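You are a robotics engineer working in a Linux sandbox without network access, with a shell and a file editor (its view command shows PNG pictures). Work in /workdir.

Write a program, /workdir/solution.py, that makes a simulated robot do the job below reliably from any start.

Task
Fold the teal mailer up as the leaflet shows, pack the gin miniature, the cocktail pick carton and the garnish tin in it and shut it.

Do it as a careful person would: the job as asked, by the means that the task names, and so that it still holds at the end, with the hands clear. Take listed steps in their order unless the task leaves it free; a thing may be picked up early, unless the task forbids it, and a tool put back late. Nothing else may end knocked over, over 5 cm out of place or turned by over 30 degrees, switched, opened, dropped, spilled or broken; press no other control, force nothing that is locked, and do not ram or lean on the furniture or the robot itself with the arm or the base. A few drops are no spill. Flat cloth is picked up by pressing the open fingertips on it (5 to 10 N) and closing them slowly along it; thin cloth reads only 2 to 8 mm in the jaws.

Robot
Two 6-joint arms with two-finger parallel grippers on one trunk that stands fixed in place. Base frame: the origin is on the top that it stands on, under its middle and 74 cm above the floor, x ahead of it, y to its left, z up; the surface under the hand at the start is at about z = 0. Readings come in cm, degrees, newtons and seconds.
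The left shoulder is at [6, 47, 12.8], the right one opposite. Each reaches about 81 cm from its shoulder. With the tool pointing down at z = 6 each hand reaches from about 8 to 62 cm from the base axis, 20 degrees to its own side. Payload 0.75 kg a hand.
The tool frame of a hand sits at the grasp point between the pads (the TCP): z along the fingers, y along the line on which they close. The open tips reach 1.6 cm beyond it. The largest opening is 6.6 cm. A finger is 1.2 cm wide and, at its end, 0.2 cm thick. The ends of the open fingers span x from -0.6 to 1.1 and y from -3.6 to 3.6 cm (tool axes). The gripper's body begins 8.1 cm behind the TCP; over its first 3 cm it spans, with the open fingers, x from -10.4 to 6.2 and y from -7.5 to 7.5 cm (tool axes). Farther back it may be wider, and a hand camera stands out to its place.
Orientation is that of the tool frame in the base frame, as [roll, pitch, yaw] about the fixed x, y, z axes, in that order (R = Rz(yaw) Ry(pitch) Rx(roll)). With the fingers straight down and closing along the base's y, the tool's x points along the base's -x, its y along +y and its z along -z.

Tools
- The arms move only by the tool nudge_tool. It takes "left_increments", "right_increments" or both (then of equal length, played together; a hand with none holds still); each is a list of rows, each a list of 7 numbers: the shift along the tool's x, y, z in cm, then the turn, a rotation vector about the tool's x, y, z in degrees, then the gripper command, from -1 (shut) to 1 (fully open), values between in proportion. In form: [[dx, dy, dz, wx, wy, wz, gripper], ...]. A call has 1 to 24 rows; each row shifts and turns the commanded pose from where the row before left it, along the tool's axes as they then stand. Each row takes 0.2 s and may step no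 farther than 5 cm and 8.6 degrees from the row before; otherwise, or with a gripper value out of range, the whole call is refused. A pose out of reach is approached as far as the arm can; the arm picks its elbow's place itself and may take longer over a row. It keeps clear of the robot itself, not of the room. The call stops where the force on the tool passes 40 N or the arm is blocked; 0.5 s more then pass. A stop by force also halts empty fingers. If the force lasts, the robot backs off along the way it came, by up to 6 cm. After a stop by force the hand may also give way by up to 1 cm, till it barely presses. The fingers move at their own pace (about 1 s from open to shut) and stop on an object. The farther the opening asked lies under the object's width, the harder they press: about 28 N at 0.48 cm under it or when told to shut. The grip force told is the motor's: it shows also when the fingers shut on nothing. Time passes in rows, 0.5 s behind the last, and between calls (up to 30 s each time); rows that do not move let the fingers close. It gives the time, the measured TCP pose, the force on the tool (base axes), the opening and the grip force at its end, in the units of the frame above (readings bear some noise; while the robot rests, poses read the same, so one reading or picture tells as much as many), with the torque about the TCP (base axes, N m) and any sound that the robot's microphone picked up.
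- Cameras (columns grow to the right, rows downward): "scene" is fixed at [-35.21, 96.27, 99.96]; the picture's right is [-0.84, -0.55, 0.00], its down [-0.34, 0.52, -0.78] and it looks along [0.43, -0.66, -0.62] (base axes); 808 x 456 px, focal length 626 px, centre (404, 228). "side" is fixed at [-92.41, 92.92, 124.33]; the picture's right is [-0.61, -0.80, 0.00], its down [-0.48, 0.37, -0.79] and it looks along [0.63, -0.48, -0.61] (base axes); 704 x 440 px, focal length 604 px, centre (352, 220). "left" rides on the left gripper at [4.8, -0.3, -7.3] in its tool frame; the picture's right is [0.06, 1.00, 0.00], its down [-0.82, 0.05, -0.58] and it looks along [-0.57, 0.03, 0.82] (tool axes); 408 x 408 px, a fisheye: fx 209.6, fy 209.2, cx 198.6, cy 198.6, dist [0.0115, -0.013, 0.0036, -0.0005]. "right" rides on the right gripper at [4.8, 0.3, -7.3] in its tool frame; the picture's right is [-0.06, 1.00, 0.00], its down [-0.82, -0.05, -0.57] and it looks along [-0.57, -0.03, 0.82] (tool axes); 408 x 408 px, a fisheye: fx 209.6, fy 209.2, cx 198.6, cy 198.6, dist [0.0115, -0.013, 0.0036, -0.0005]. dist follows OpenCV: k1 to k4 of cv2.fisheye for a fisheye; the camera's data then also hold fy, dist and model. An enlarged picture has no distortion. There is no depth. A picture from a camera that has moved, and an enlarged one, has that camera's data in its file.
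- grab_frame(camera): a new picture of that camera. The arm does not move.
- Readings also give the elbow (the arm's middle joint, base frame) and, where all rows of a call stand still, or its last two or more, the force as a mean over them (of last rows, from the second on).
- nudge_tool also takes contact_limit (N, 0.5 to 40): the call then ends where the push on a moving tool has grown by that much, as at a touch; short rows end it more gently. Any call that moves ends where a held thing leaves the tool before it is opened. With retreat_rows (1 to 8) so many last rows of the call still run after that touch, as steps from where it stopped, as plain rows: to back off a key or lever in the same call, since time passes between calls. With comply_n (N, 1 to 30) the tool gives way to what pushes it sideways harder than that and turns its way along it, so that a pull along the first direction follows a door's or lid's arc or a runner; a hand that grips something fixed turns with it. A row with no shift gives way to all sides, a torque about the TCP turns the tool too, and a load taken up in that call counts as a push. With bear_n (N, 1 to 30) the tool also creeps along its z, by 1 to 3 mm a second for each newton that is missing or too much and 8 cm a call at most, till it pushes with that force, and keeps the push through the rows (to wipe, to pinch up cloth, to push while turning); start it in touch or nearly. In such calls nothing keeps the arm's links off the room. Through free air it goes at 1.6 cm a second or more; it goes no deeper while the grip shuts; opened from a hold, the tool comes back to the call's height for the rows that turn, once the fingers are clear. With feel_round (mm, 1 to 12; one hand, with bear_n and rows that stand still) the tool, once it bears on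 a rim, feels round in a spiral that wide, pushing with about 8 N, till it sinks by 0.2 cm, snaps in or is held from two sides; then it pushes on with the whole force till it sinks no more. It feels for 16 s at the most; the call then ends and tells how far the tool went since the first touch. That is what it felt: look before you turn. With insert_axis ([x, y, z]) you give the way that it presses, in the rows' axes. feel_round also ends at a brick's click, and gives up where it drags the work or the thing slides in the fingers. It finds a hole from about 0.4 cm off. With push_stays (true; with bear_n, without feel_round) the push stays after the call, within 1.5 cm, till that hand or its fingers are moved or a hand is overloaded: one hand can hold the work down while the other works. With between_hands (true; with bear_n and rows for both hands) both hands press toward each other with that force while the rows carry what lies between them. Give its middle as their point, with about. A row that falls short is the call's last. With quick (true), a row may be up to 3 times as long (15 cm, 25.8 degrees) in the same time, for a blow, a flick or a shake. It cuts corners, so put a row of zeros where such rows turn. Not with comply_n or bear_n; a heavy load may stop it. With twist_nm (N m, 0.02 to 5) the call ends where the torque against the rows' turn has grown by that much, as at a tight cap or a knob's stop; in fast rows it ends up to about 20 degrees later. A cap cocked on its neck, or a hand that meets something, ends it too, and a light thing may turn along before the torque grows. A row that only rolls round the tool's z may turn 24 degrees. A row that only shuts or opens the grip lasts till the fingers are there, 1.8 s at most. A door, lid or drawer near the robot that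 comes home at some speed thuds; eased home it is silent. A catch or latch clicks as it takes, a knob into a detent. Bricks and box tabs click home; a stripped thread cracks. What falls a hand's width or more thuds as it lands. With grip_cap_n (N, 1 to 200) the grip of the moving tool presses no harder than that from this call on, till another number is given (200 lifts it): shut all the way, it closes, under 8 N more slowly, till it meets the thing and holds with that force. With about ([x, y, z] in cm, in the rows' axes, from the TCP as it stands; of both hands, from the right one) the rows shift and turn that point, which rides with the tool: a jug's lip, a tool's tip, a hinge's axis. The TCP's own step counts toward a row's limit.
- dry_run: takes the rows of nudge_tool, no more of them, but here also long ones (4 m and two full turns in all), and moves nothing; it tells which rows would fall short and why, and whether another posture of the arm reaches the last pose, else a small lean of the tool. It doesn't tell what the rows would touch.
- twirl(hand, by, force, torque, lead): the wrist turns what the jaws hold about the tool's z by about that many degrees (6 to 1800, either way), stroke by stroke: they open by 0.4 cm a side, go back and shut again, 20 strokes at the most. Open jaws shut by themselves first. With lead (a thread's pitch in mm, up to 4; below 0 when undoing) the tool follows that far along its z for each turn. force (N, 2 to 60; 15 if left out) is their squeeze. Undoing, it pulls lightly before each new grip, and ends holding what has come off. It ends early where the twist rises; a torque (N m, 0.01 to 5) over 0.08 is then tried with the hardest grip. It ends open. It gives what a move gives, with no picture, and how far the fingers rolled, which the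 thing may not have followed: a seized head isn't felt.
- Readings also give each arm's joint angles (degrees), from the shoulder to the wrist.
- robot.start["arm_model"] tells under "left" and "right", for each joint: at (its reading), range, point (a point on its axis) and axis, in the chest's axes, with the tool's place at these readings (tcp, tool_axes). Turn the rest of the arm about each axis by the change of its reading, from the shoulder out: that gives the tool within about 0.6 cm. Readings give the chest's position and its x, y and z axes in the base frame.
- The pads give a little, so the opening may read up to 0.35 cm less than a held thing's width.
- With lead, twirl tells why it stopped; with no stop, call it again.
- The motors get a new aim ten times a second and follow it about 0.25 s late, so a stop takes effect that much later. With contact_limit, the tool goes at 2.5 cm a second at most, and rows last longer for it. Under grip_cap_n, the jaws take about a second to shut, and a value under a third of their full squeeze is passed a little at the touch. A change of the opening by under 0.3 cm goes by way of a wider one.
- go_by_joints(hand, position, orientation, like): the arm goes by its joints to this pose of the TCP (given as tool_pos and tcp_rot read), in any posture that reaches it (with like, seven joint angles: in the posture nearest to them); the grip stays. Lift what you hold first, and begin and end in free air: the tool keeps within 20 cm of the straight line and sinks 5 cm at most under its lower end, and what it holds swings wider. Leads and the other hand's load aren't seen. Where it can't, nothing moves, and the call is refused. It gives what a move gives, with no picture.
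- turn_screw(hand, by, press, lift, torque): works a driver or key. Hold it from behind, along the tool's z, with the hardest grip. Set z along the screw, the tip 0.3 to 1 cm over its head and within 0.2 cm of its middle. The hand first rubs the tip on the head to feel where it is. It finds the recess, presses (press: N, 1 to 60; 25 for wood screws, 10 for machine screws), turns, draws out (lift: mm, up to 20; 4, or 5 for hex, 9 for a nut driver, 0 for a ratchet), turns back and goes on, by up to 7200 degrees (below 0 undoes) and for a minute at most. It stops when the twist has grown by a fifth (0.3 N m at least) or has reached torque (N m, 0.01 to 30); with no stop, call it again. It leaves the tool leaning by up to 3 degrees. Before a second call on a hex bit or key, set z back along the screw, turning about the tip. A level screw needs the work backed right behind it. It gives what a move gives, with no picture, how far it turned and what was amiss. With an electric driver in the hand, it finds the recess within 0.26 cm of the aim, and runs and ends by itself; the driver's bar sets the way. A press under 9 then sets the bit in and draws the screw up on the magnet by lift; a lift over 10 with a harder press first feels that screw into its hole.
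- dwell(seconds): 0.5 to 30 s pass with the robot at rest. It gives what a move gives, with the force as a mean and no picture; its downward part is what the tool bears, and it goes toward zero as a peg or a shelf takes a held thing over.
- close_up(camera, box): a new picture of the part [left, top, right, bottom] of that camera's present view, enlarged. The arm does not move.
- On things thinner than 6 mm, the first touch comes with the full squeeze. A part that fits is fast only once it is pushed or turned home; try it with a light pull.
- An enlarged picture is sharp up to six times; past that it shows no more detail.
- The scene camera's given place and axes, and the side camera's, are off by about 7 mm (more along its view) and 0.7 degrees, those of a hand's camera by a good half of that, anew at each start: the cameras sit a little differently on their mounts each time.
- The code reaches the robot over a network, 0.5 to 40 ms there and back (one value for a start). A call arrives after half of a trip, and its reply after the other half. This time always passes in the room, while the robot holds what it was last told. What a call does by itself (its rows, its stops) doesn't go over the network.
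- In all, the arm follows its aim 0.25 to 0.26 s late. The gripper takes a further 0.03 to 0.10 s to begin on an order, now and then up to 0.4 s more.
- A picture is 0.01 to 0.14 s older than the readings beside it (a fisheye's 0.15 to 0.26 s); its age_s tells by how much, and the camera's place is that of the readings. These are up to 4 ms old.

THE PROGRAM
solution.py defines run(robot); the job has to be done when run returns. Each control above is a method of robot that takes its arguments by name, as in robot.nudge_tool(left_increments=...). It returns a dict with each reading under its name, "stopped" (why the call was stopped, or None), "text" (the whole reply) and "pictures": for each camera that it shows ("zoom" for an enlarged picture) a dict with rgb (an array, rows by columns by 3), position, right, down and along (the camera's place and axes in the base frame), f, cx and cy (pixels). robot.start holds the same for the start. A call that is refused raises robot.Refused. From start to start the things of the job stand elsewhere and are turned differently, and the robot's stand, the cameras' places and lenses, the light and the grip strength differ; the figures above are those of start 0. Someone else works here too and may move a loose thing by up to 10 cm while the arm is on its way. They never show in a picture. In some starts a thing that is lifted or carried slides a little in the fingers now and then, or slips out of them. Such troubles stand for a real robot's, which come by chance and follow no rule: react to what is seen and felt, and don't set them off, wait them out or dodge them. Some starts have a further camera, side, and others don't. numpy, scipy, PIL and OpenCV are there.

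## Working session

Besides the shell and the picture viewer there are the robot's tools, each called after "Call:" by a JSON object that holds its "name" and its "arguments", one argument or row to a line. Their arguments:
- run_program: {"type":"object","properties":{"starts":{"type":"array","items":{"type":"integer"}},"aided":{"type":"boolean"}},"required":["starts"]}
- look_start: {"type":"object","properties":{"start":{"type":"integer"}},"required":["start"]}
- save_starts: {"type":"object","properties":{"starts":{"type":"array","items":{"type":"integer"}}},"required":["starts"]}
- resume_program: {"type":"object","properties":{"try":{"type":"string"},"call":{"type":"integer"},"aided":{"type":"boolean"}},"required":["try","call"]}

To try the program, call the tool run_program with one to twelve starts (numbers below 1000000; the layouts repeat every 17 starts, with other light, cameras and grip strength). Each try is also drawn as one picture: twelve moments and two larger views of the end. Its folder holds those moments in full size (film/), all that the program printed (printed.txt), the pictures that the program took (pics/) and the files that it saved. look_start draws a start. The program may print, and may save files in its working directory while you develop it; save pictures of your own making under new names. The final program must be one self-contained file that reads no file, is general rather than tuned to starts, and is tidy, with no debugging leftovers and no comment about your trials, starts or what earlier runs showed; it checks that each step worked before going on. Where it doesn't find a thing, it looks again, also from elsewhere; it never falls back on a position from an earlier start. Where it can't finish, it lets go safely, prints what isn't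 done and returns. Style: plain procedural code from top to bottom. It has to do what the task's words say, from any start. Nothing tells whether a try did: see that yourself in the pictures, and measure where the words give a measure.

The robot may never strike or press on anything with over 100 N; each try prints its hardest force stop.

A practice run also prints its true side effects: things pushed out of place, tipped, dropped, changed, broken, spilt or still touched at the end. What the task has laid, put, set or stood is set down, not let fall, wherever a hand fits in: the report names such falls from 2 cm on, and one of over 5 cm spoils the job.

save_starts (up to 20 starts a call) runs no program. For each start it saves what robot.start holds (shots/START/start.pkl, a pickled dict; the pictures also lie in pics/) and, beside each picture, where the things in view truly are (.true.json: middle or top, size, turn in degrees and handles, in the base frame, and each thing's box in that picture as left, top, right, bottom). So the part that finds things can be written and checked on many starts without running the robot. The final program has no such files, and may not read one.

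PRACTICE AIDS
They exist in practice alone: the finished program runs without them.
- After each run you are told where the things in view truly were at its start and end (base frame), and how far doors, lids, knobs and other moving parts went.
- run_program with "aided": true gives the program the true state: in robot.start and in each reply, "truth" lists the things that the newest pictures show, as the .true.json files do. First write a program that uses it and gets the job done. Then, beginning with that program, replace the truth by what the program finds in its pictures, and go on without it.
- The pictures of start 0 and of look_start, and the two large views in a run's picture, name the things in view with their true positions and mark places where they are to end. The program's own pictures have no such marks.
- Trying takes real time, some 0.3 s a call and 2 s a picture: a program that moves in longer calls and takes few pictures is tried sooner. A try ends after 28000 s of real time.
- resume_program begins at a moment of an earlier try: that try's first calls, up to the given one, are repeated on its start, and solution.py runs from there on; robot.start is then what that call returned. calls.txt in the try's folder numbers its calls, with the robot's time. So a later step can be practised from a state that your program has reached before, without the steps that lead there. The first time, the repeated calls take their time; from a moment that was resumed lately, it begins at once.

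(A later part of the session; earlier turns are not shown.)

View /workdir/pics/l01.png

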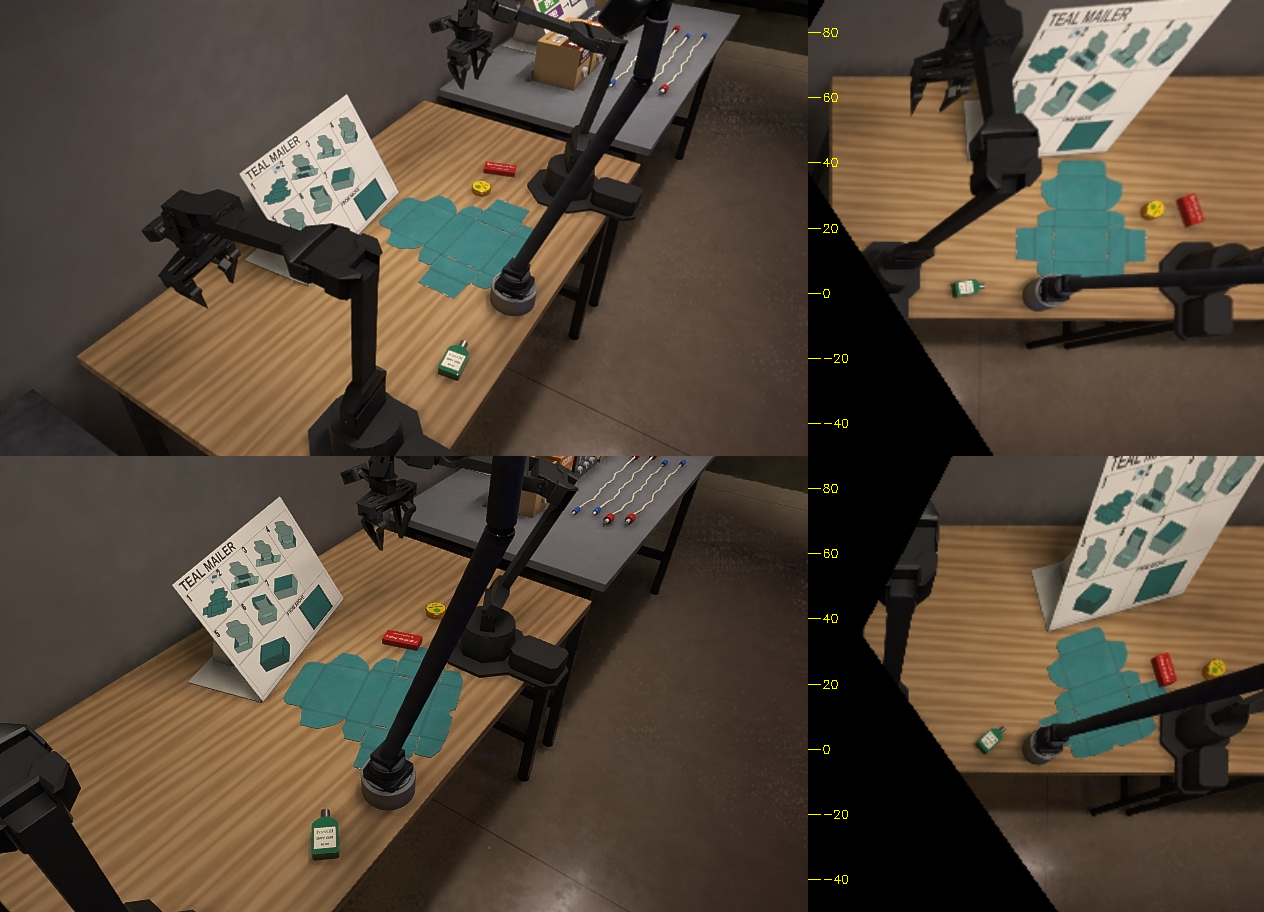

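```bash
cd /workdir && wc -l src/*.py && cat src/a_base.py src/b_cam.py
```

```text
  152 src/a_base.py
  299 src/b_cam.py
  297 src/c_move.py
  100 src/d_survey.py
   97 src/d_things.py
   83 src/dbg.py
  315 src/e_fold.py
  137 src/f_pack.py
  115 src/g_lid.py
 1595 total
import re
import warnings

import cv2
import numpy as np
from scipy import ndimage as ndi
from scipy.optimize import least_squares
from scipy.spatial.distance import cdist
from scipy.spatial.transform import Rotation

warnings.filterwarnings("ignore", message="Gimbal lock")

HANDS = ("left", "right")
SIDE = {"left": 1, "right": -1}
X, Y, Z = np.eye(3)


class GiveUp(Exception):
    """The job cannot be carried on."""


class S:
    """What the program knows at the moment."""


def A(*a):
    return np.array(a, float)


def unit(v):
    v = np.asarray(v, float)
    return v / np.linalg.norm(v)


def sin(a):
    return np.sin(np.radians(a))


def cos(a):
    return np.cos(np.radians(a))


def wrap(a):
    return (a + 180) % 360 - 180


def rv(v):
    """Rotation matrix of a rotation vector in degrees."""
    a = np.sqrt(v[0] ** 2 + v[1] ** 2 + v[2] ** 2)
    if a < 1e-12:
        return np.eye(3)
    K = np.array([[0, -v[2], v[1]], [v[2], 0, -v[0]], [-v[1], v[0], 0]]) / a
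    return np.eye(3) + sin(a) * K + (1 - cos(a)) * K @ K


def vec(R):
    return Rotation.from_matrix(R).as_rotvec(degrees=True)


def Rz(a):
    return rv(Z * a)


def tool(z, y):
    """Tool orientation with the fingers along z, closing as nearly as can be along y."""
    z = unit(z)
    y = unit(np.asarray(y, float) - z * (z @ np.asarray(y, float)))
    return np.stack([np.cross(y, z), y, z], 1)


DOWN = tool(-Z, Y)

# ---------------------------------------------------------------- the arms

UPPER_ARM = A(5.955, 0, 30)
FOREARM = 30.0
WRIST_TO_TCP = 20.0
JOINT_RANGE = np.array([[-175, 175], [-104, 70], [2, 178], [-175, 175], [-105, 126], [-175, 175]], float)
TIP = A(0.35, 0, 1.6)


def shoulder(h):
    return A(6, 47 * SIDE[h], 12.8)


def chain(h, q):
    """Points on the joints' axes, the axes, and the TCP pose."""
    s = shoulder(h)
    R1 = rv(Z * q[0])
    e = s + R1 @ rv(Y * q[1]) @ UPPER_ARM
    R3 = R1 @ rv(Y * (q[1] + q[2] - 90))
    w = e + R3[:, 0] * FOREARM
    R4 = R3 @ rv(X * q[3])
    R6 = R4 @ rv(Y * q[4]) @ rv(X * q[5])
    R = np.stack([-R6[:, 2], R6[:, 1], R6[:, 0]], 1)
    axes = np.array([Z, R1[:, 1], R1[:, 1], R3[:, 0], R4[:, 1], R6[:, 0]])
    return np.array([s, s, e, e, w, w]), axes, w + R6[:, 0] * WRIST_TO_TCP, R


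def fk(h, q):
    return chain(h, q)[2:]


def ik(h, p, R, like=None, flip=0):
    """Joint angles for a TCP pose, nearest to like; None where it is out of reach."""
    w = np.asarray(p) - WRIST_TO_TCP * R[:, 2] - shoulder(h)
    d, upper = np.linalg.norm(w), np.linalg.norm(UPPER_ARM)
    if d > upper + FOREARM - 0.05 or d < 5:
        return None
    rise = np.degrees(np.arcsin(w[2] / d))
    a = np.degrees(np.arccos((upper ** 2 + d * d - FOREARM ** 2) / (2 * upper * d)))
    b = np.degrees(np.arccos((FOREARM ** 2 + d * d - upper ** 2) / (2 * FOREARM * d)))
    q0 = np.degrees(np.arctan2(w[1], w[0]))
    q1 = 90 - rise - a - np.degrees(np.arctan2(UPPER_ARM[0], UPPER_ARM[2]))
    q2 = b - rise + 90 - q1
    W = (Rz(q0) @ rv(Y * (q1 + q2 - 90))).T @ np.stack([R[:, 2], R[:, 1], -R[:, 0]], 1)
    q3, q4, q5 = np.degrees([np.arctan2(W[1, 0], -W[2, 0]), np.arccos(np.clip(W[0, 0], -1, 1)),
                             np.arctan2(W[0, 1], W[0, 2])])
    both = [A(q0, q1, q2, q3, q4, q5), A(q0, q1, q2, wrap(q3 + 180), -q4, wrap(q5 + 180))]
    if like is None:
        return both[flip]
    return min(both, key=lambda q: np.abs(q - like)[3:].sum())


def margin(q):
    return -99 if q is None else min((q - JOINT_RANGE[:, 0]).min(), (JOINT_RANGE[:, 1] - q).min())


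def weight_torque(h, q):
    """About the torque that the arm's weight puts on each joint, N m."""
    P, axes, p, R = chain(h, q)
    links = [(0.79, 1, P[1] + (P[2] - P[1]) * 0.68), (0.32, 2, P[2] + (P[4] - P[2]) * 0.35),
             (0.41, 3, P[2] + (P[4] - P[2]) * 0.84), (0.115, 4, P[4] + R[:, 2] * 4.7),
             (0.68, 5, P[4] + R @ A(-2.2, 0, 10.5))]
    return np.array([sum(np.cross(c - P[j], -Z * 0.0981 * m) @ axes[j] for m, k, c in links if k >= j)
                     for j in range(6)])


def read_pose(h):
    return A(*S.r[h + "_tool_pos"]), Rotation.from_euler("xyz", S.r[h + "_tcp_rot"], degrees=True).as_matrix()


def read_joints(h):
    q, m = S.r[h + "_joint angles"], -SIDE[h]
    q = A(m * q[0], q[1], q[3], m * q[4], q[5], m * q[6])
    fine = ik(h, *read_pose(h), q)
    return fine if fine is not None and np.abs(fine - q).max() < 1 else q


def pose(h):
    """Where the TCP truly is."""
    return fk(h, read_joints(h) + S.offset[h])


# ---------------------------------------------------------------- cameras

def camera_pose(c):
    u, _, v = np.linalg.svd(np.stack([c["right"], c["down"], c["along"]], 1))
    return np.array(c["position"], float), u @ v


def project(c, at, P):
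    """Pixels of points for the camera c standing at the pose at."""
    d = (np.asarray(P, float) - at[0]) @ at[1]
    x, y, z = d[..., 0], d[..., 1], d[..., 2]
    if "dist" in c:
        r = np.hypot(x, y) + 1e-9
        t, k = np.arctan2(r, z), c["dist"]
        s = t * (1 + k[0] * t ** 2 + k[1] * t ** 4 + k[2] * t ** 6 + k[3] * t ** 8) / r
    else:
        s = 1 / np.maximum(z, 1e-3)
    return np.stack([c["cx"] + c["f"] * x * s, c["cy"] + c.get("fy", c["f"]) * y * s], -1)


def rays(c, at, px):
    px = np.asarray(px, float)
    x, y = (px[..., 0] - c["cx"]) / c["f"], (px[..., 1] - c["cy"]) / c.get("fy", c["f"])
    if "dist" not in c:
        return np.stack([x, y, np.ones_like(x)], -1) @ at[1].T
    r = np.hypot(x, y) + 1e-9
    t, k = r, c["dist"]
    for _ in range(6):
        t = r / (1 + k[0] * t ** 2 + k[1] * t ** 4 + k[2] * t ** 6 + k[3] * t ** 8)
    return np.stack([x / r * np.sin(t), y / r * np.sin(t), np.cos(t)], -1) @ at[1].T


def sample(image, px):
    return ndi.map_coordinates(image, [px[..., 1] - 0.5, px[..., 0] - 0.5], order=1, cval=0)


def hand_camera(h, q, offset=None, mount=None):
    offset = S.offset[h] if offset is None else offset
    mount = S.mount[h] if mount is None else mount
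    p, R = fk(h, q + offset)
    return p + R @ mount[0], R @ mount[1]


def snap(camera):
    """A new picture, with the camera's corrected pose under "at"."""
    c = dict(call("grab_frame", camera=camera)["pictures"][camera])
    if camera in HANDS:
        c["hand"], c["q"] = camera, read_joints(camera)
        c["at"] = hand_camera(camera, c["q"])
    else:
        c["at"] = S.fixed.get(camera, camera_pose(c))
    return c


# ---------------------------------------------------------------- the mailer
# Mailer frame: origin under the middle of the floor panel, u to the right, v toward the lid, z up.
# Panels are given as they lie in the flat blank; s = 1 is the right side, s = -1 the left.

HALF_CARD = 0.08
LID_PARTS = ("lid", "tuck", ("wing", 1), ("wing", -1))


def mirrored(half):
    return half + [(-u, v) for u, v in half[::-1]]


def make_panels():
    """Name: (parent, a point on the crease, the crease's axis, outline)."""
    panels = {
        "floor": (None, (0, 0), X, mirrored([(8.55, -5.35), (8.55, 5.35)])),
        "front": ("floor", (0, -5.35), -X,
                  mirrored([(0.2, -9.65), (0.75, -9.95), (1.07, -10.7), (8.33, -10.7), (8.33, -5.35)])),
        "back": ("floor", (0, 5.35), X, mirrored([(8.33, 5.35), (8.33, 10.74)])),
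        "lid": ("back", (0, 10.74), X, mirrored([(7.76, 10.74), (7.76, 21.2)])),
        "tuck": ("lid", (0, 21.2), X, mirrored([(7.3, 21.2), (7.3, 23.9), (7.2, 24.6), (6.7, 25.4), (5.9, 25.9),
                                                (5.1, 26.07)]))}
    ear = np.array([(8.33, 5.55), (12.87, 5.55), (13.27, 5.97), (13.27, 9), (10.75, 10.4), (8.33, 10.52)])
    wing = np.array([(7.7, 10.97), (8.3, 11.05), (9, 11.35), (10, 12.1), (11, 13.25), (11.7, 14.3), (12.3, 15.35),
                     (12.3, 19.1), (7.7, 20.7)])
    for s in (1, -1):
        for name, parent, crease, outline in (
                ("front ear", "front", 8.33, ear * [1, -1]), ("back ear", "back", 8.33, ear),
                ("wing", "lid", 7.7, wing),
                ("outer", "floor", 8.58, [(8.58, -5.42), (13.98, -5.42), (13.98, 5.42), (8.58, 5.42)]),
                ("top", ("outer", s), 13.98, [(13.98, -5.15), (14.46, -5.12), (14.46, 5.12), (13.98, 5.15)]),
                ("inner", ("top", s), 14.46, [(14.46, -5.12), (19.67, -4.82), (19.67, 4.82), (14.46, 5.12)])):
            panels[name, s] = (parent, (s * crease, 0), -s * Y, np.array(outline) * [s, 1])
    return panels


def edge_samples(polygon, step=0.4):
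    """Points along a polygon's sides, with the outward normals."""
    polygon = np.asarray(polygon, float)
    turn = np.sign(cv2.contourArea(polygon.astype(np.float32), oriented=True))
    P, N = [], []
    for a, b in zip(polygon, np.roll(polygon, -1, 0)):
        length = np.linalg.norm(b - a)
        n, t = int(np.ceil(length / step)), (b - a) / length
        P += [[*(a + (b - a) * (i + 0.5) / n), HALF_CARD] for i in range(n)]
        N += [[turn * t[1], -turn * t[0], 0]] * n
    return np.array(P), np.array(N)


PANELS = make_panels()
EDGES = {name: edge_samples(panel[3]) for name, panel in PANELS.items()}
SURFACES = {name: np.concatenate([P.mean(0) + (P[::3] - P.mean(0)) * k for k in (1, 0.7, 0.4, 0.1)])
            for name, (P, _) in EDGES.items()}


def frames(angles, box=(0, 0, 0)):
    """For each panel, the rotation and shift that take it from the flat blank to its folded place."""
    out = {None: (Rz(box[2]), A(box[0], box[1], 0))}
    for name, (parent, point, axis, _) in PANELS.items():
        (R, t), turn, point = out[parent], rv(axis * angles.get(name, 0)), A(*point, HALF_CARD)
        out[name] = (R @ turn, t + R @ (point - turn @ point))
    return out


def on_panel(name, u, v, lift=0.0, angles=None):
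    """Box-frame place of a point of a panel, lift above its inner face."""
    R, t = frames(S.angle if angles is None else angles)[name]
    return R @ A(u, v, HALF_CARD + lift) + t


def silhouette(c, at, F):
    mask = np.zeros(c["rgb"].shape[:2], np.uint8)
    for name in PANELS:
        P = EDGES[name][0] @ F[name][0].T + F[name][1]
        ahead = unit_rows(P - at[0]) @ at[1][:, 2] > 0.1
        if ahead.sum() > 2:
            cv2.fillPoly(mask, [np.round(8 * (project(c, at, P[ahead]) - 0.5)).astype(np.int32)], 1, shift=3)
    return cv2.morphologyEx(mask, cv2.MORPH_CLOSE, np.ones((3, 3), np.uint8)).astype(np.float32)


def unit_rows(P):
    return P / (np.linalg.norm(P, axis=-1, keepdims=True) + 1e-9)


def teal_score(c):
    """Above zero on the teal card, below zero on the wood, about zero on what is black or grey."""
    if "teal" not in c:
        rgb = c["rgb"].astype(np.float32)
        c["teal"] = rgb[..., 1] - rgb[..., 0]
    return c["teal"]


def find_edges(c, px, m, reach):
    """Where the card's edge against the wood lies near each pixel px, searched along its outward normal m."""
    s = np.arange(-reach - 2, reach + 2.01, 0.5)
    v = sample(teal_score(c), px[:, None] + s[None, :, None] * m[:, None])
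    fits = (v[:, :-8] > 14) & (v[:, 8:] < -8)
    drop = np.where(fits, (v[:, 3:-5] - v[:, 5:-3]) * (1 - 0.3 * np.abs(s[4:-4]) / reach), -1)
    k, i = drop.argmax(1), np.arange(len(px))
    w = v[i[:, None], k[:, None] + np.arange(9)]
    inside = np.clip((w - w[:, -1:]) / (w[:, :1] - w[:, -1:] + 1e-9), 0, 1)
    return drop[i, k] > 0, px + (s[k] + (inside.sum(1) - 0.5) * 0.5)[:, None] * m


def card_edges(c, at, F, reach):
    """For each panel on the mailer's outline: its edge points, the pixels found for them, and their normals."""
    mask, found = silhouette(c, at, F), {}
    for name, (P, N) in EDGES.items():
        R, t = F[name]
        P = P + Z * HALF_CARD * np.sign((at[0] - R @ P[0] - t) @ R[:, 2])
        W = P @ R.T + t
        px = project(c, at, W)
        along = project(c, at, W + 0.05 * np.cross(N, Z) @ R.T) - px
        m = unit_rows(along[:, ::-1] * [1, -1])
        m *= np.sign((m * (project(c, at, W + 0.05 * N @ R.T) - px)).sum(1))[:, None]
        outer = (sample(mask, px + 3.5 * m) < 0.3) & (sample(mask, px - 3 * m) > 0.7)
        if outer.any():
            good, seen = find_edges(c, px[outer], m[outer], reach)
            if good.any():
                found[name] = P[outer][good], seen[good], m[outer][good]
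    return found


def edge_errors(c, at, F, found):
    if not found:
        return np.zeros(0)
    W = np.concatenate([P @ F[name][0].T + F[name][1] for name, (P, _, _) in found.items()])
    px, m = (np.concatenate([f[i] for f in found.values()]) for i in (1, 2))
    return ((project(c, at, W) - px) * m).sum(1)


def align_camera(c, box, first=24):
    """The camera pose from which the flat blank at box looks as in the picture, and the edges found."""
    at, F = c["at"], frames({}, box)
    for reach in [r for r in (24, 18, 12, 8, 5) if r <= first] + [3, 3, 1.5]:
        found = card_edges(c, at, F, reach)
        if len(edge_errors(c, at, F, found)) < 30:
            return None

        def moved(x):
            return at[0] + x[:3], rv(x[3:]) @ at[1]

        at = moved(least_squares(lambda x: np.r_[edge_errors(c, moved(x), F, found), x[:3] * reach ** 2 / 300],
                                 np.zeros(6), loss="cauchy", f_scale=max(0.5, reach / 6)).x)
    if np.mean(np.abs(edge_errors(c, at, F, card_edges(c, at, F, 4))) < 0.9) < 0.7:
        return None
    return at, found


def fit_mailer(views, box, angle, first=12, shift=1.0, bend=8.0):
    """The place and the bent creases' angles that fit the mailer's outline in the pictures, and how many
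    edge points then agree."""
    bent = [name for name in angle if angle[name] and (not S.tray or name in LID_PARTS)]
    spread = np.r_[shift, shift, 4 * shift, [bend] * len(bent)]

    def unpack(x):
        x = x * spread
        return box + x[:3], {**angle, **{name: angle[name] + d for name, d in zip(bent, x[3:])}}

    def errors(x):
        F = frames(*unpack(x)[::-1])
        return np.concatenate([edge_errors(c, c["at"], F, f) for c, f in zip(views, found)])

    x = np.zeros(len(spread))
    for reach in [r for r in (24, 18, 12, 8, 5) if r <= first] + [3, 3]:
        found = [card_edges(c, c["at"], frames(*unpack(x)[::-1]), reach) for c in views]
        scale = max(0.7, reach / 5)
        for _ in range(4):
            e = errors(x)
            J = np.stack([errors(x + d) - e for d in 1e-3 * np.eye(len(x))], 1) / 1e-3
            w = 0.3 / (scale ** 2 + e ** 2)
            x = x - np.linalg.solve(J.T @ (J * w[:, None]) + np.eye(len(x)), J.T @ (w * e) + x)
    return (*unpack(x), int((np.abs(errors(x)) < 1.2).sum()))


def locate(*cameras, **options):
    """Look at the mailer and bring S.box and S.angle up to date."""
    views = [snap(camera) for camera in cameras]
    box, angle, agree = fit_mailer(views, S.box, S.angle, **options)
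    if agree >= 25:
        S.box, S.angle = box, angle
    return views


# ---------------------------------------------------------------- self-calibration

TIP_CORNERS = np.array([[0.87, -3.3, 1.6], [-0.16, -3.3, 1.6], [0.87, 3.32, 1.6], [-0.16, 3.32, 1.6]])


def fingertip_corners(views):
    """Pixels of the four corners of the open fingertips, from several pictures of one hand camera."""
    image = np.percentile([c["rgb"].max(2) for c in views], 80, axis=0)
    corners = []
    for s, x0, x1 in ((-1, 70, 190), (1, 205, 325)):
        w = ndi.zoom(image[120:225, x0:x1], 4, order=1, grid_mode=True, mode="nearest")
        dark, bright = np.percentile(w, [8, 70])
        mask = ndi.binary_fill_holes(w < dark + 0.58 * (bright - dark)).astype(np.uint8)
        P = (max(cv2.findContours(mask, cv2.RETR_EXTERNAL, cv2.CHAIN_APPROX_NONE)[0], key=len)[:, 0] + 0.5) / 4
        P = P + [x0, 120]
        a, b = P[np.argmax(P @ [-0.6 * s, -1])], P[np.argmax(P @ [-s, 0.03])]
        from_a, from_b = np.linalg.norm(P - a, axis=1), np.linalg.norm(P - b, axis=1)
        lines = []
        for part in ((from_a > 3) & (from_a < 22) & ((P[:, 0] - a[0]) * s > 2),
                     (P[:, 1] > a[1] + 2.5) & (P[:, 1] < b[1] - 2.5) & (np.abs(P[:, 0] - b[0]) < 6),
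                     (P[:, 1] > b[1] + 3) & (from_b < 22) & (np.abs(P[:, 0] - b[0]) < 12)):
            if part.sum() < 12:
                return None
            middle = P[part].mean(0)
            normal = np.linalg.svd(P[part] - middle)[2][1]
            lines.append((normal, normal @ middle))
        for i in (0, 1):
            corners.append(np.linalg.lstsq(np.array([lines[i][0], lines[i + 1][0]]),
                                           A(lines[i][1], lines[i + 1][1]), rcond=None)[0])
    return np.array(corners)


def calibrate(views):
    """Fit the joints' offsets, the hand cameras' mounts and the blank's place to pictures of the flat blank."""
    tips = {h: fingertip_corners([c for c in views if c["hand"] == h]) for h in HANDS}

    def unpack(x):
        offset = {h: x[12 * i:12 * i + 6] for i, h in enumerate(HANDS)}
        mount = {h: (S.given_mount[h][0] + x[12 * i + 6:12 * i + 9], rv(x[12 * i + 9:12 * i + 12]) @ S.given_mount[h][1])
                 for i, h in enumerate(HANDS)}
        return offset, mount, S.box + x[24:]

    def errors(x):
        offset, mount, box = unpack(x)
        F = frames({}, box)
        out = [edge_errors(c, hand_camera(c["hand"], c["q"], offset[c["hand"]], mount[c["hand"]]), F, c["found"])
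               for c in views]
        for h in HANDS:
            if tips[h] is not None:
                lens = next(c for c in views if c["hand"] == h)
                out.append(4 * (project(lens, mount[h], TIP_CORNERS) - tips[h]).ravel())
        return np.concatenate(out)

    spread = np.r_[np.tile([0.7, 0.7, 0.7, 3, 3, 3, 0.5, 0.5, 0.5, 0.3, 0.3, 0.3], 2), 5, 5, 10]
    x = least_squares(lambda x: np.r_[errors(x), x / spread], np.zeros(27), loss="soft_l1", f_scale=3).x
    x = least_squares(lambda x: np.r_[errors(x), x / spread], x, loss="cauchy", f_scale=1).x
    error = np.median(np.abs(errors(x)))
    S.offset, S.mount, S.box = unpack(x)
    return error
```

```bash
cd /workdir && cat src/c_move.py src/d_survey.py
```

```text
# ---------------------------------------------------------------- moving
# A waypoint is (place of the TCP, orientation, opening in cm, force that the tool is to exert).

JOINT_STIFFNESS = A(200, 230, 260, 110, 300, 100)
OPEN = 6.6
NO_FORCE = np.zeros(3)


def call(name, **arguments):
    reply = getattr(S.robot, name)(**arguments)
    S.r = {**S.r, **reply}
    S.clicks += sum(line.count("click") for line in reply["text"].split("\n") if line.startswith("heard"))
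    return reply


def begin(robot):
    S.robot, S.r, S.fixed, S.angle, S.place, S.tray = robot, dict(robot.start), {}, {}, {}, False
    S.clicks = 0
    S.offset = {h: np.zeros(6) for h in HANDS}
    S.sent = {h: read_pose(h) for h in HANDS}
    S.aim = {h: (*read_pose(h), OPEN, NO_FORCE) for h in HANDS}
    S.given_mount = {}
    for h in HANDS:
        (p, R), at = read_pose(h), camera_pose(robot.start["pictures"][h])
        S.given_mount[h] = (R.T @ (at[0] - p), R.T @ at[1])
    S.mount = dict(S.given_mount)


def joint_lag(h, q):
    """How far each joint stays behind its command for its friction, degrees."""
    return A(0.15, 0.42, 0.45, 0.16, 0.23, 0.18) + A(0, 0.105, 0, 0, 0.1, 0) * np.abs(weight_torque(h, q))


def joint_give(h, q, force):
    """How far the command must lead each joint for the fingertips to exert a force, degrees."""
    P, axes, p, R = chain(h, q)
    return np.degrees(np.cross(axes, (p + R @ TIP - P) / 100) @ force / JOINT_STIFFNESS)


def line(a, b, step=3.0, turn=7.0, rows=1):
    """Waypoints from a to b."""
    w, d = vec(a[1].T @ b[1]), b[0] - a[0]
    n = int(max(rows, np.ceil(np.linalg.norm(d) / step - 1e-6), np.ceil(np.linalg.norm(w) / turn - 1e-6)))
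    return [(a[0] + d * t, a[1] @ rv(w * t), *(u + (v - u) * t for u, v in zip(a[2:], b[2:])))
            for t in np.arange(1, n + 1) / n]


def route(start, stops, step=3.0, turn=7.0, rows=1):
    """Waypoints from start through the stops."""
    return [w for a, b in zip([start] + stops, stops) for w in line(a, b, step, turn, rows)]


def commands(h, waypoints):
    """The poses to send so that the true tool follows the waypoints despite offsets and friction."""
    q = read_joints(h)
    sent = ik(h, *S.sent[h], q)
    lead = np.zeros(6) if sent is None else sent - q - joint_give(h, q, S.aim[h][3])
    out = []
    for p, R, gap, force in waypoints:
        want = ik(h, p, R, q + S.offset[h])
        if want is None:
            raise GiveUp("a pose is out of the %s arm's reach" % h)
        want = want - S.offset[h]
        lag = joint_lag(h, want)
        moves = np.abs(want - q) > 0.06
        lead = np.where(moves, np.sign(want - q) * lag, np.clip(lead, -0.7 * lag, 0.7 * lag))
        q = np.where(moves, want, q)
        out.append((*fk(h, q + lead + joint_give(h, q, force)), gap))
    return out


def play(paths, holding=False, **options):
    """Run waypoints for one hand or both together. Returns why it was stopped, or None."""
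    n = max(len(p) for p in paths.values())
    paths = {h: p + [p[-1]] * (n - len(p)) for h, p in paths.items()}
    while n:
        wanted = {h: commands(h, p[:24]) for h, p in paths.items()}
        rows, last, done = {h: [] for h in paths}, {h: (*S.sent[h], S.aim[h][2]) for h in paths}, 0
        origin = []
        for i in range(min(n, 24)):
            k = max(len(line(last[h], wanted[h][i], 4.9, 8.5)) for h in paths)
            if done and len(rows[next(iter(rows))]) + k > 24:
                break
            for h in paths:
                for b in line(last[h], wanted[h][i], 4.9, 8.5, k):
                    a = last[h]
                    rows[h].append([*map(float, a[1].T @ (b[0] - a[0])), *map(float, vec(a[1].T @ b[1])),
                                    float(np.clip(2 * b[2] / OPEN - 1, -1, 1))])
                    last[h] = b
            done, origin = done + 1, origin + [i] * k
        reply = call("nudge_tool", **{h + "_increments": rows[h] for h in paths}, **options)
        for h in paths:
            S.sent[h], S.aim[h] = last[h][:2], paths[h][done - 1]
        stopped = reply["stopped"]
        if stopped:
            lost = "left the tool" in stopped
            for h in paths if lost else HANDS:
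                S.sent[h], S.aim[h] = read_pose(h), (*pose(h), S.aim[h][2], NO_FORCE)
            if not lost or holding:
                return stopped
            done = max(1, origin[int(re.search(r"row (\d+)", stopped).group(1)) - 1])
        for h in paths:
            if not S.aim[h][3].any():
                (p, R), aim = pose(h), S.aim[h]
                S.sent[h] = (S.sent[h][0] + 0.55 * np.clip(p - aim[0], -0.6, 0.6),
                             rv(0.4 * np.clip(vec(R @ aim[1].T), -1, 1)) @ S.sent[h][1])
        paths, n = {h: p[done:] for h, p in paths.items()}, n - done
    return None


def go(h, *stops, step=3.0, turn=7.0, rows=1, **options):
    return play({h: route(S.aim[h], list(stops), step, turn, rows)}, **options)


def shifted(w, d, gap=None):
    """The waypoint w moved by d (base frame), exerting no force."""
    return w[0] + d, w[1], w[2] if gap is None else gap, NO_FORCE


def grip(h, gap, **options):
    return play({h: [(*S.aim[h][:2], gap, S.aim[h][3])] * 2}, **options)


def settle(*hands, within=0.12, tries=2):
    """Take out what is left of the difference between the hands and their aims."""
    for _ in range(tries):
        off = [h for h in hands if np.linalg.norm(pose(h)[0] - S.aim[h][0]) > within]
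        if off:
            play({h: [S.aim[h]] for h in off})


# Balls (x, y, z, radius) in the tool frame that cover the gripper's body and one finger.
BODY = np.array([[0, 5.7, -9.3, 2.3], [0, -5.7, -9.3, 2.3], [0, 2.4, -9.8, 2.7], [0, -2.4, -9.8, 2.7], [4.9, 0, -7.5, 1.5],
                 [-8.3, 0, -10.6, 2.9], [-4.5, 0, -12, 2], [0, 0, -14, 3], [0, 0, -19, 3.6]])
FINGER = np.array([[0.35, 0.25, 1.0, 0.65], [0.3, 0.7, -0.5, 1.1], [0.15, 1.2, -2.7, 1.6], [0, 1.5, -5.8, 2.0]])
POST_RADIUS = 3.0
BASE_RADIUS = 9.0


def other(h):
    return HANDS[1 - HANDS.index(h)]


def balls(h, q, gap):
    """Middles and radii of balls that cover an arm; the first eight are the fingers'."""
    P, _, p, R = chain(h, q)
    finger = FINGER + [0, gap / 2, 0, 0]
    hand = np.r_[finger, finger * [1, -1, 1, 1], BODY]
    forearm = P[4] + np.arange(0.2, 1.1, 0.2)[:, None] * (P[2] - P[4])
    return np.r_[p + hand[:, :3] @ R.T, forearm], np.r_[hand[:, 3], [3.5] * 5]


def card_points(angles=None):
    """Points all over the mailer's raised panels."""
    F = frames(S.angle if angles is None else angles, S.box)
    P = np.concatenate([SURFACES[name] @ F[name][0].T + F[name][1] for name in PANELS])
    return np.r_[P[P[:, 2] > 0.5], [[0, 0, -99]]]


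def room(h, q, gap, card, fingers=False):
    """The least distance from an arm to its base, the post, the other arm, the table and the card."""
    P, r = balls(h, q, gap)
    Q, s = balls(other(h), read_joints(other(h)) + S.offset[other(h)], S.aim[other(h)][2])
    k = 0 if fingers else 8
    base = np.hypot(np.linalg.norm((P - shoulder(h))[:, :2], axis=1), np.maximum(0, P[:, 2] - 6)) - r - BASE_RADIUS
    return min(base[8:].min(), (np.linalg.norm(P[:, :2], axis=1) - r).min() - POST_RADIUS - 1, (cdist(P, Q) - r[:, None] - s).min() - 1,
               (P[k:, 2] - r[k:]).min(), (cdist(P[k:], card).min(1) - r[k:]).min())


def ease(h, waypoints, flip=0, card=None):
    """How far a path keeps from the arm's limits and the stretched wrist (degrees) and from obstacles (mm)."""
    worst, before, card = 99, None, card_points() if card is None else card
    for p, R, gap, _ in waypoints:
        q = ik(h, p, R, flip=flip)
        if q is None or before is not None and np.abs(q - before).max() > 120:
            return -99
        worst, before = min(worst, margin(q), 1.5 * (abs(q[4]) - 6), q[2] - 16, 10 * room(h, q, gap, card)), q
    return worst


def choose(h, make, options, flips=(0,), enough=15, card=None):
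    """The first of the options, and the wrist's side, whose path make(option) is easy enough, else the easiest."""
    best = (-99, None, None)
    for flip in flips:
        for option in options:
            score = ease(h, make(option), flip, card)
            if score >= enough:
                return option, flip
            if score > best[0]:
                best = (score, option, flip)
    if best[0] < 0:
        raise GiveUp("the %s arm finds no posture for the next move" % h)
    return best[1:]


def joint_line(h, a, b, parts=1):
    """Joint angles from a to b, in steps that rows can take, or in parts of such steps."""
    fine = [fk(h, a + (b - a) * s) for s in np.linspace(0, 1, 11)]
    n = max(max(np.linalg.norm(u[0] - v[0]) / 3.6, np.linalg.norm(vec(u[1].T @ v[1])) / 7) for u, v in zip(fine, fine[1:]))
    n = int(np.ceil(parts * max(1, 10 * n, np.abs(b - a).max() / 9)))
    return [a + (b - a) * i / n for i in range(1, n + 1)]


def swing_route(h, w):
    """Waypoints to w along a straight line in joint angles, the wrist staying bent the way it is."""
    flip = int(read_joints(h)[4] < 0)
    return [(*fk(h, q), w[2], NO_FORCE) for q in joint_line(h, ik(h, *S.aim[h][:2], flip=flip), ik(h, *w[:2], flip=flip))]


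def jump(h, q, gap):
    """Go to the angles q by the joints, which lets the wrist bend over to the other side."""
    aim, q, m = (*fk(h, q), gap, NO_FORCE), q - S.offset[h], -SIDE[h]
    p, R = fk(h, q)
    call("go_by_joints", hand=h, position=p.tolist(),
         orientation=Rotation.from_matrix(R).as_euler("xyz", degrees=True).tolist(),
         like=A(m * q[0], q[1], 0, q[2], m * q[3], q[4], m * q[5]).tolist())
    sag = A(0, 0.2, 0.08, 0, 0, 0) * np.abs(weight_torque(h, q))
    S.sent[h], S.aim[h] = fk(h, q + sag), aim


def travel(h, w, flip=0):
    """Go to w through free air, by way of higher places if the straight way is not clear."""
    now, card, gap = int(read_joints(h)[4] < 0), card_points(), S.aim[h][2]
    a, b = ik(h, *S.aim[h][:2], flip=now), ik(h, *w[:2], flip=flip)
    if a is None or b is None:
        raise GiveUp("a pose is out of the %s arm's reach" % h)
    tight = [(fk(h, q)[0], min(most, 1.3 - room(h, q, g, card, True))) for q, g, most in ((a, gap, 9), (b, w[2], 0.7))]

    def clearance(q0, q1, gap):
        """The least room on the way; where an end of the journey is tight, so may be its last centimetres."""
        return min(room(h, q, gap, card, True) + max(0, *(lack - 0.2 * np.linalg.norm(fk(h, q)[0] - p) for p, lack in tight))
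                   for q in joint_line(h, q0, q1, 2))

    def ways_out(end, q):
        """For places near an end: how far off, how clear the way there is, and the angles."""
        ways = []
        for back, out, up in ((0, 0, 0), (4, 0, 0), (0, 0, 4), (8, 0, 2), (0, 0, 8), (0, 4, 8), (0, 8, 4), (6, 4, 8), (0, 8, 14),
                              (0, 14, 10), (0, 14, 20), (0, 22, 20)):
            via = ik(h, end[0] - back * end[1][:, 2] + A(0.2 * out, SIDE[h] * out, up), end[1], flip=int(q[4] < 0))
            if not back + out + up or margin(via) > 2 and abs(via[4]) > 7 and np.abs(via - q).max() < 100:
                ways.append((back + out + up, clearance(q, via, end[2]), via))
        return ways

    starts, ends, best = ways_out(S.aim[h], a), ways_out(w, b), (-99, None, None)
    for u, v in sorted(((u, v) for u in starts for v in ends), key=lambda pair: pair[0][0] + pair[1][0]):
        if min(u[1], v[1]) > best[0]:
            clear = min(u[1], v[1], clearance(u[2], v[2], w[2]) - 3 * (now != flip))
            best = max(best, (clear, u[2], v[2]), key=lambda way: way[0])
        if best[0] >= 1.2:
            break
    if best[0] < 0.2:
        raise GiveUp("the %s arm finds no clear way" % h)
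    legs = [[(*fk(h, q), g, NO_FORCE) for q in joint_line(h, *leg)]
            for leg, g in (((a, best[1]), gap), (best[1:], w[2]), ((best[2], b), w[2]))]
    if now == flip:
        return play({h: legs[0] + legs[1] + legs[2]})
    play({h: legs[0] + [shifted(legs[0][-1], 0, w[2])]})
    jump(h, best[2], w[2])
    return play({h: legs[2]})


def at_box(u, v, z):
    return A(*S.box[:2], 0) + Rz(S.box[2]) @ A(u, v, z)


def in_box(p):
    return Rz(S.box[2]).T @ (p - A(*S.box[:2], 0))


def hand_on(s):
    """The hand on the mailer's right (1) or left (-1) side."""
    return "left" if s * sin(S.box[2]) > 0 else "right"


def toward(s, azimuth=0):
    """The level box-frame direction from side s to the middle, turned toward the lid by azimuth."""
    return A(-s * cos(azimuth), sin(azimuth), 0)


def lean(d, e, sx=1):
    """Box-frame orientation: fingers toward the level direction d, e degrees below the level,
    finger sx below the other."""
    z, x = d * cos(e) - Z * sin(e), -sx * np.cross(Z, d)
    return np.stack([x, np.cross(z, x), z], 1)


def astride(d, e):
    """Box-frame orientation: fingers toward the level direction d, e degrees below the level, side by side."""
    return tool(d * cos(e) - Z * sin(e), np.cross(Z, d))


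def tip_at(p, R, gap=0.0, finger=0, force=NO_FORCE):
    """The waypoint that has a fingertip (finger -1 or 1, or 0 for the middle) at p; all in the box frame."""
    M = Rz(S.box[2])
    return at_box(*p) - M @ R @ (TIP + Y * finger * gap / 2), M @ R, gap, M @ np.asarray(force, float)


# ---------------------------------------------------------------- finding the blank

GRID = 0.5
LOOKOUTS = ((65, 24, 30), (110, 38, 30), (20, 22, 22), (40, 30, 48))


def from_above(c, image, centre, half, z=0.0):
    """An image of the camera c laid out on the level z: rows along x, columns along y; zero where it is not seen."""
    x, y = (centre[i] + np.arange(-half, half + 0.01, GRID) for i in (0, 1))
    P = np.stack(np.broadcast_arrays(x[:, None], y[None, :], z), -1)
    ahead = unit_rows(P - c["at"][0]) @ c["at"][1][:, 2] > 0.35
    return sample(image, project(c, c["at"], P)) * ahead


def blank_pattern(yaw):
    """The flat blank from above: 1 on the card, -1 on a band round it."""
    n = int(31 / GRID)
    card = np.zeros((2 * n + 1, 2 * n + 1), np.uint8)
    for *_, outline in PANELS.values():
        corners = (np.asarray(outline, float) @ Rz(yaw)[:2, :2].T / GRID + n)[:, ::-1]
        cv2.fillPoly(card, [np.round(8 * corners).astype(np.int32)], 1, shift=3)
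    return np.float32((2.0 * card - cv2.dilate(card, np.ones((11, 11), np.uint8))) / card.sum())


def match_blank(c, centre, within, yaws):
    """How well, and where, the flat blank's shape fits the picture best."""
    teal = teal_score(c)
    top = from_above(c, np.float32(teal > 14) - np.float32(teal < -12), centre, within + 31).astype(np.float32)
    best = (-9, None)
    for yaw in yaws:
        _, score, _, (j, i) = cv2.minMaxLoc(cv2.matchTemplate(top, blank_pattern(yaw), cv2.TM_CCORR))
        if score > best[0]:
            best = (score, A(centre[0] - within + i * GRID, centre[1] - within + j * GRID, wrap(yaw)))
    return best


def lookout(h, azimuth=65, x=24, y=30):
    """A high place beside the work, the camera turned to the middle by azimuth."""
    return A(x, y * SIDE[h], 31), Rz(-azimuth * SIDE[h]) @ DOWN, OPEN, NO_FORCE


def find_blank():
    S.box = A(99, 0, 0)
    for where in LOOKOUTS:
        play({h: swing_route(h, lookout(h, *where)) for h in HANDS})
        views = [snap(camera) for camera in ("left", "right", "scene")]
        score, S.box = max((match_blank(c, (20, 0), 45, range(0, 360, 5)) for c in views), key=lambda m: m[0])
        if score > 0.7:
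            return views
    raise GiveUp("the flat mailer was not found")


def study_blank(c):
    """Find the blank's edges in a picture from a camera whose pose is only roughly known."""
    score, box = match_blank(c, S.box, 8, S.box[2] + np.arange(-14, 15, 2))
    if score < 0.3:
        return False
    turn = Rz(S.box[2] - box[2])
    c["at"] = A(*S.box[:2], 0) + turn @ (c["at"][0] - A(*box[:2], 0)), turn @ c["at"][1]
    aligned = align_camera(c, S.box, 12)
    if aligned:
        c["at"], c["found"] = aligned
    return bool(aligned)


def calibrate_arms():
    """Let each hand look at the blank from several sides, and learn from that where hands and cameras truly are."""
    views = []
    for h in HANDS:
        p = at_box(0, 2, 13)
        d = unit((p - shoulder(h)) * [1, 1, 0])
        across = np.cross(Z, d)
        for back, tilt, azimuth, roll in ((6, 0, 0, 0), (8, 35, 90, 70), (2, 35, 0, 30), (8, 35, 270, -70), (12, 25, 180, -20)):
            R = rv((across * cos(azimuth) + d * sin(azimuth)) * -tilt) @ tool(-Z, Rz(roll) @ across)
            places = [(p - d * (back + more), R, OPEN, NO_FORCE) for more in range(0, 40, 2)]
            travel(h, choose(h, lambda w: [w], places, enough=12)[0])
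            play({h: [S.aim[h]]})
            c = snap(h)
            if study_blank(c):
                views.append(c)
        travel(h, lookout(h))
    if min(sum(c["hand"] == h for c in views) for h in HANDS) < 3:
        raise GiveUp("the hands' cameras do not see the flat mailer well enough")
    return calibrate(views), views


def viewpoint(h, v=3.0, azimuth=0, e=62, distance=17):
    """A place from which the hand's camera, turned to the hand's own side, sees the whole mailer past the fingers."""
    s = side_of(h)
    d = toward(s, azimuth)
    R = tool(d * cos(e) - Z * sin(e), np.cross(d, Z))
    return tip_at(A(0, v, 3) - distance * R[:, 2], R, OPEN)


def inspect(h, **options):
    travel(h, choose(h, lambda w: [w], [viewpoint(h, e=e, distance=d) for d in (17, 21, 14) for e in (62, 72, 52)])[0])
    play({h: [S.aim[h]]})
    return locate(h, **options)[0]
```

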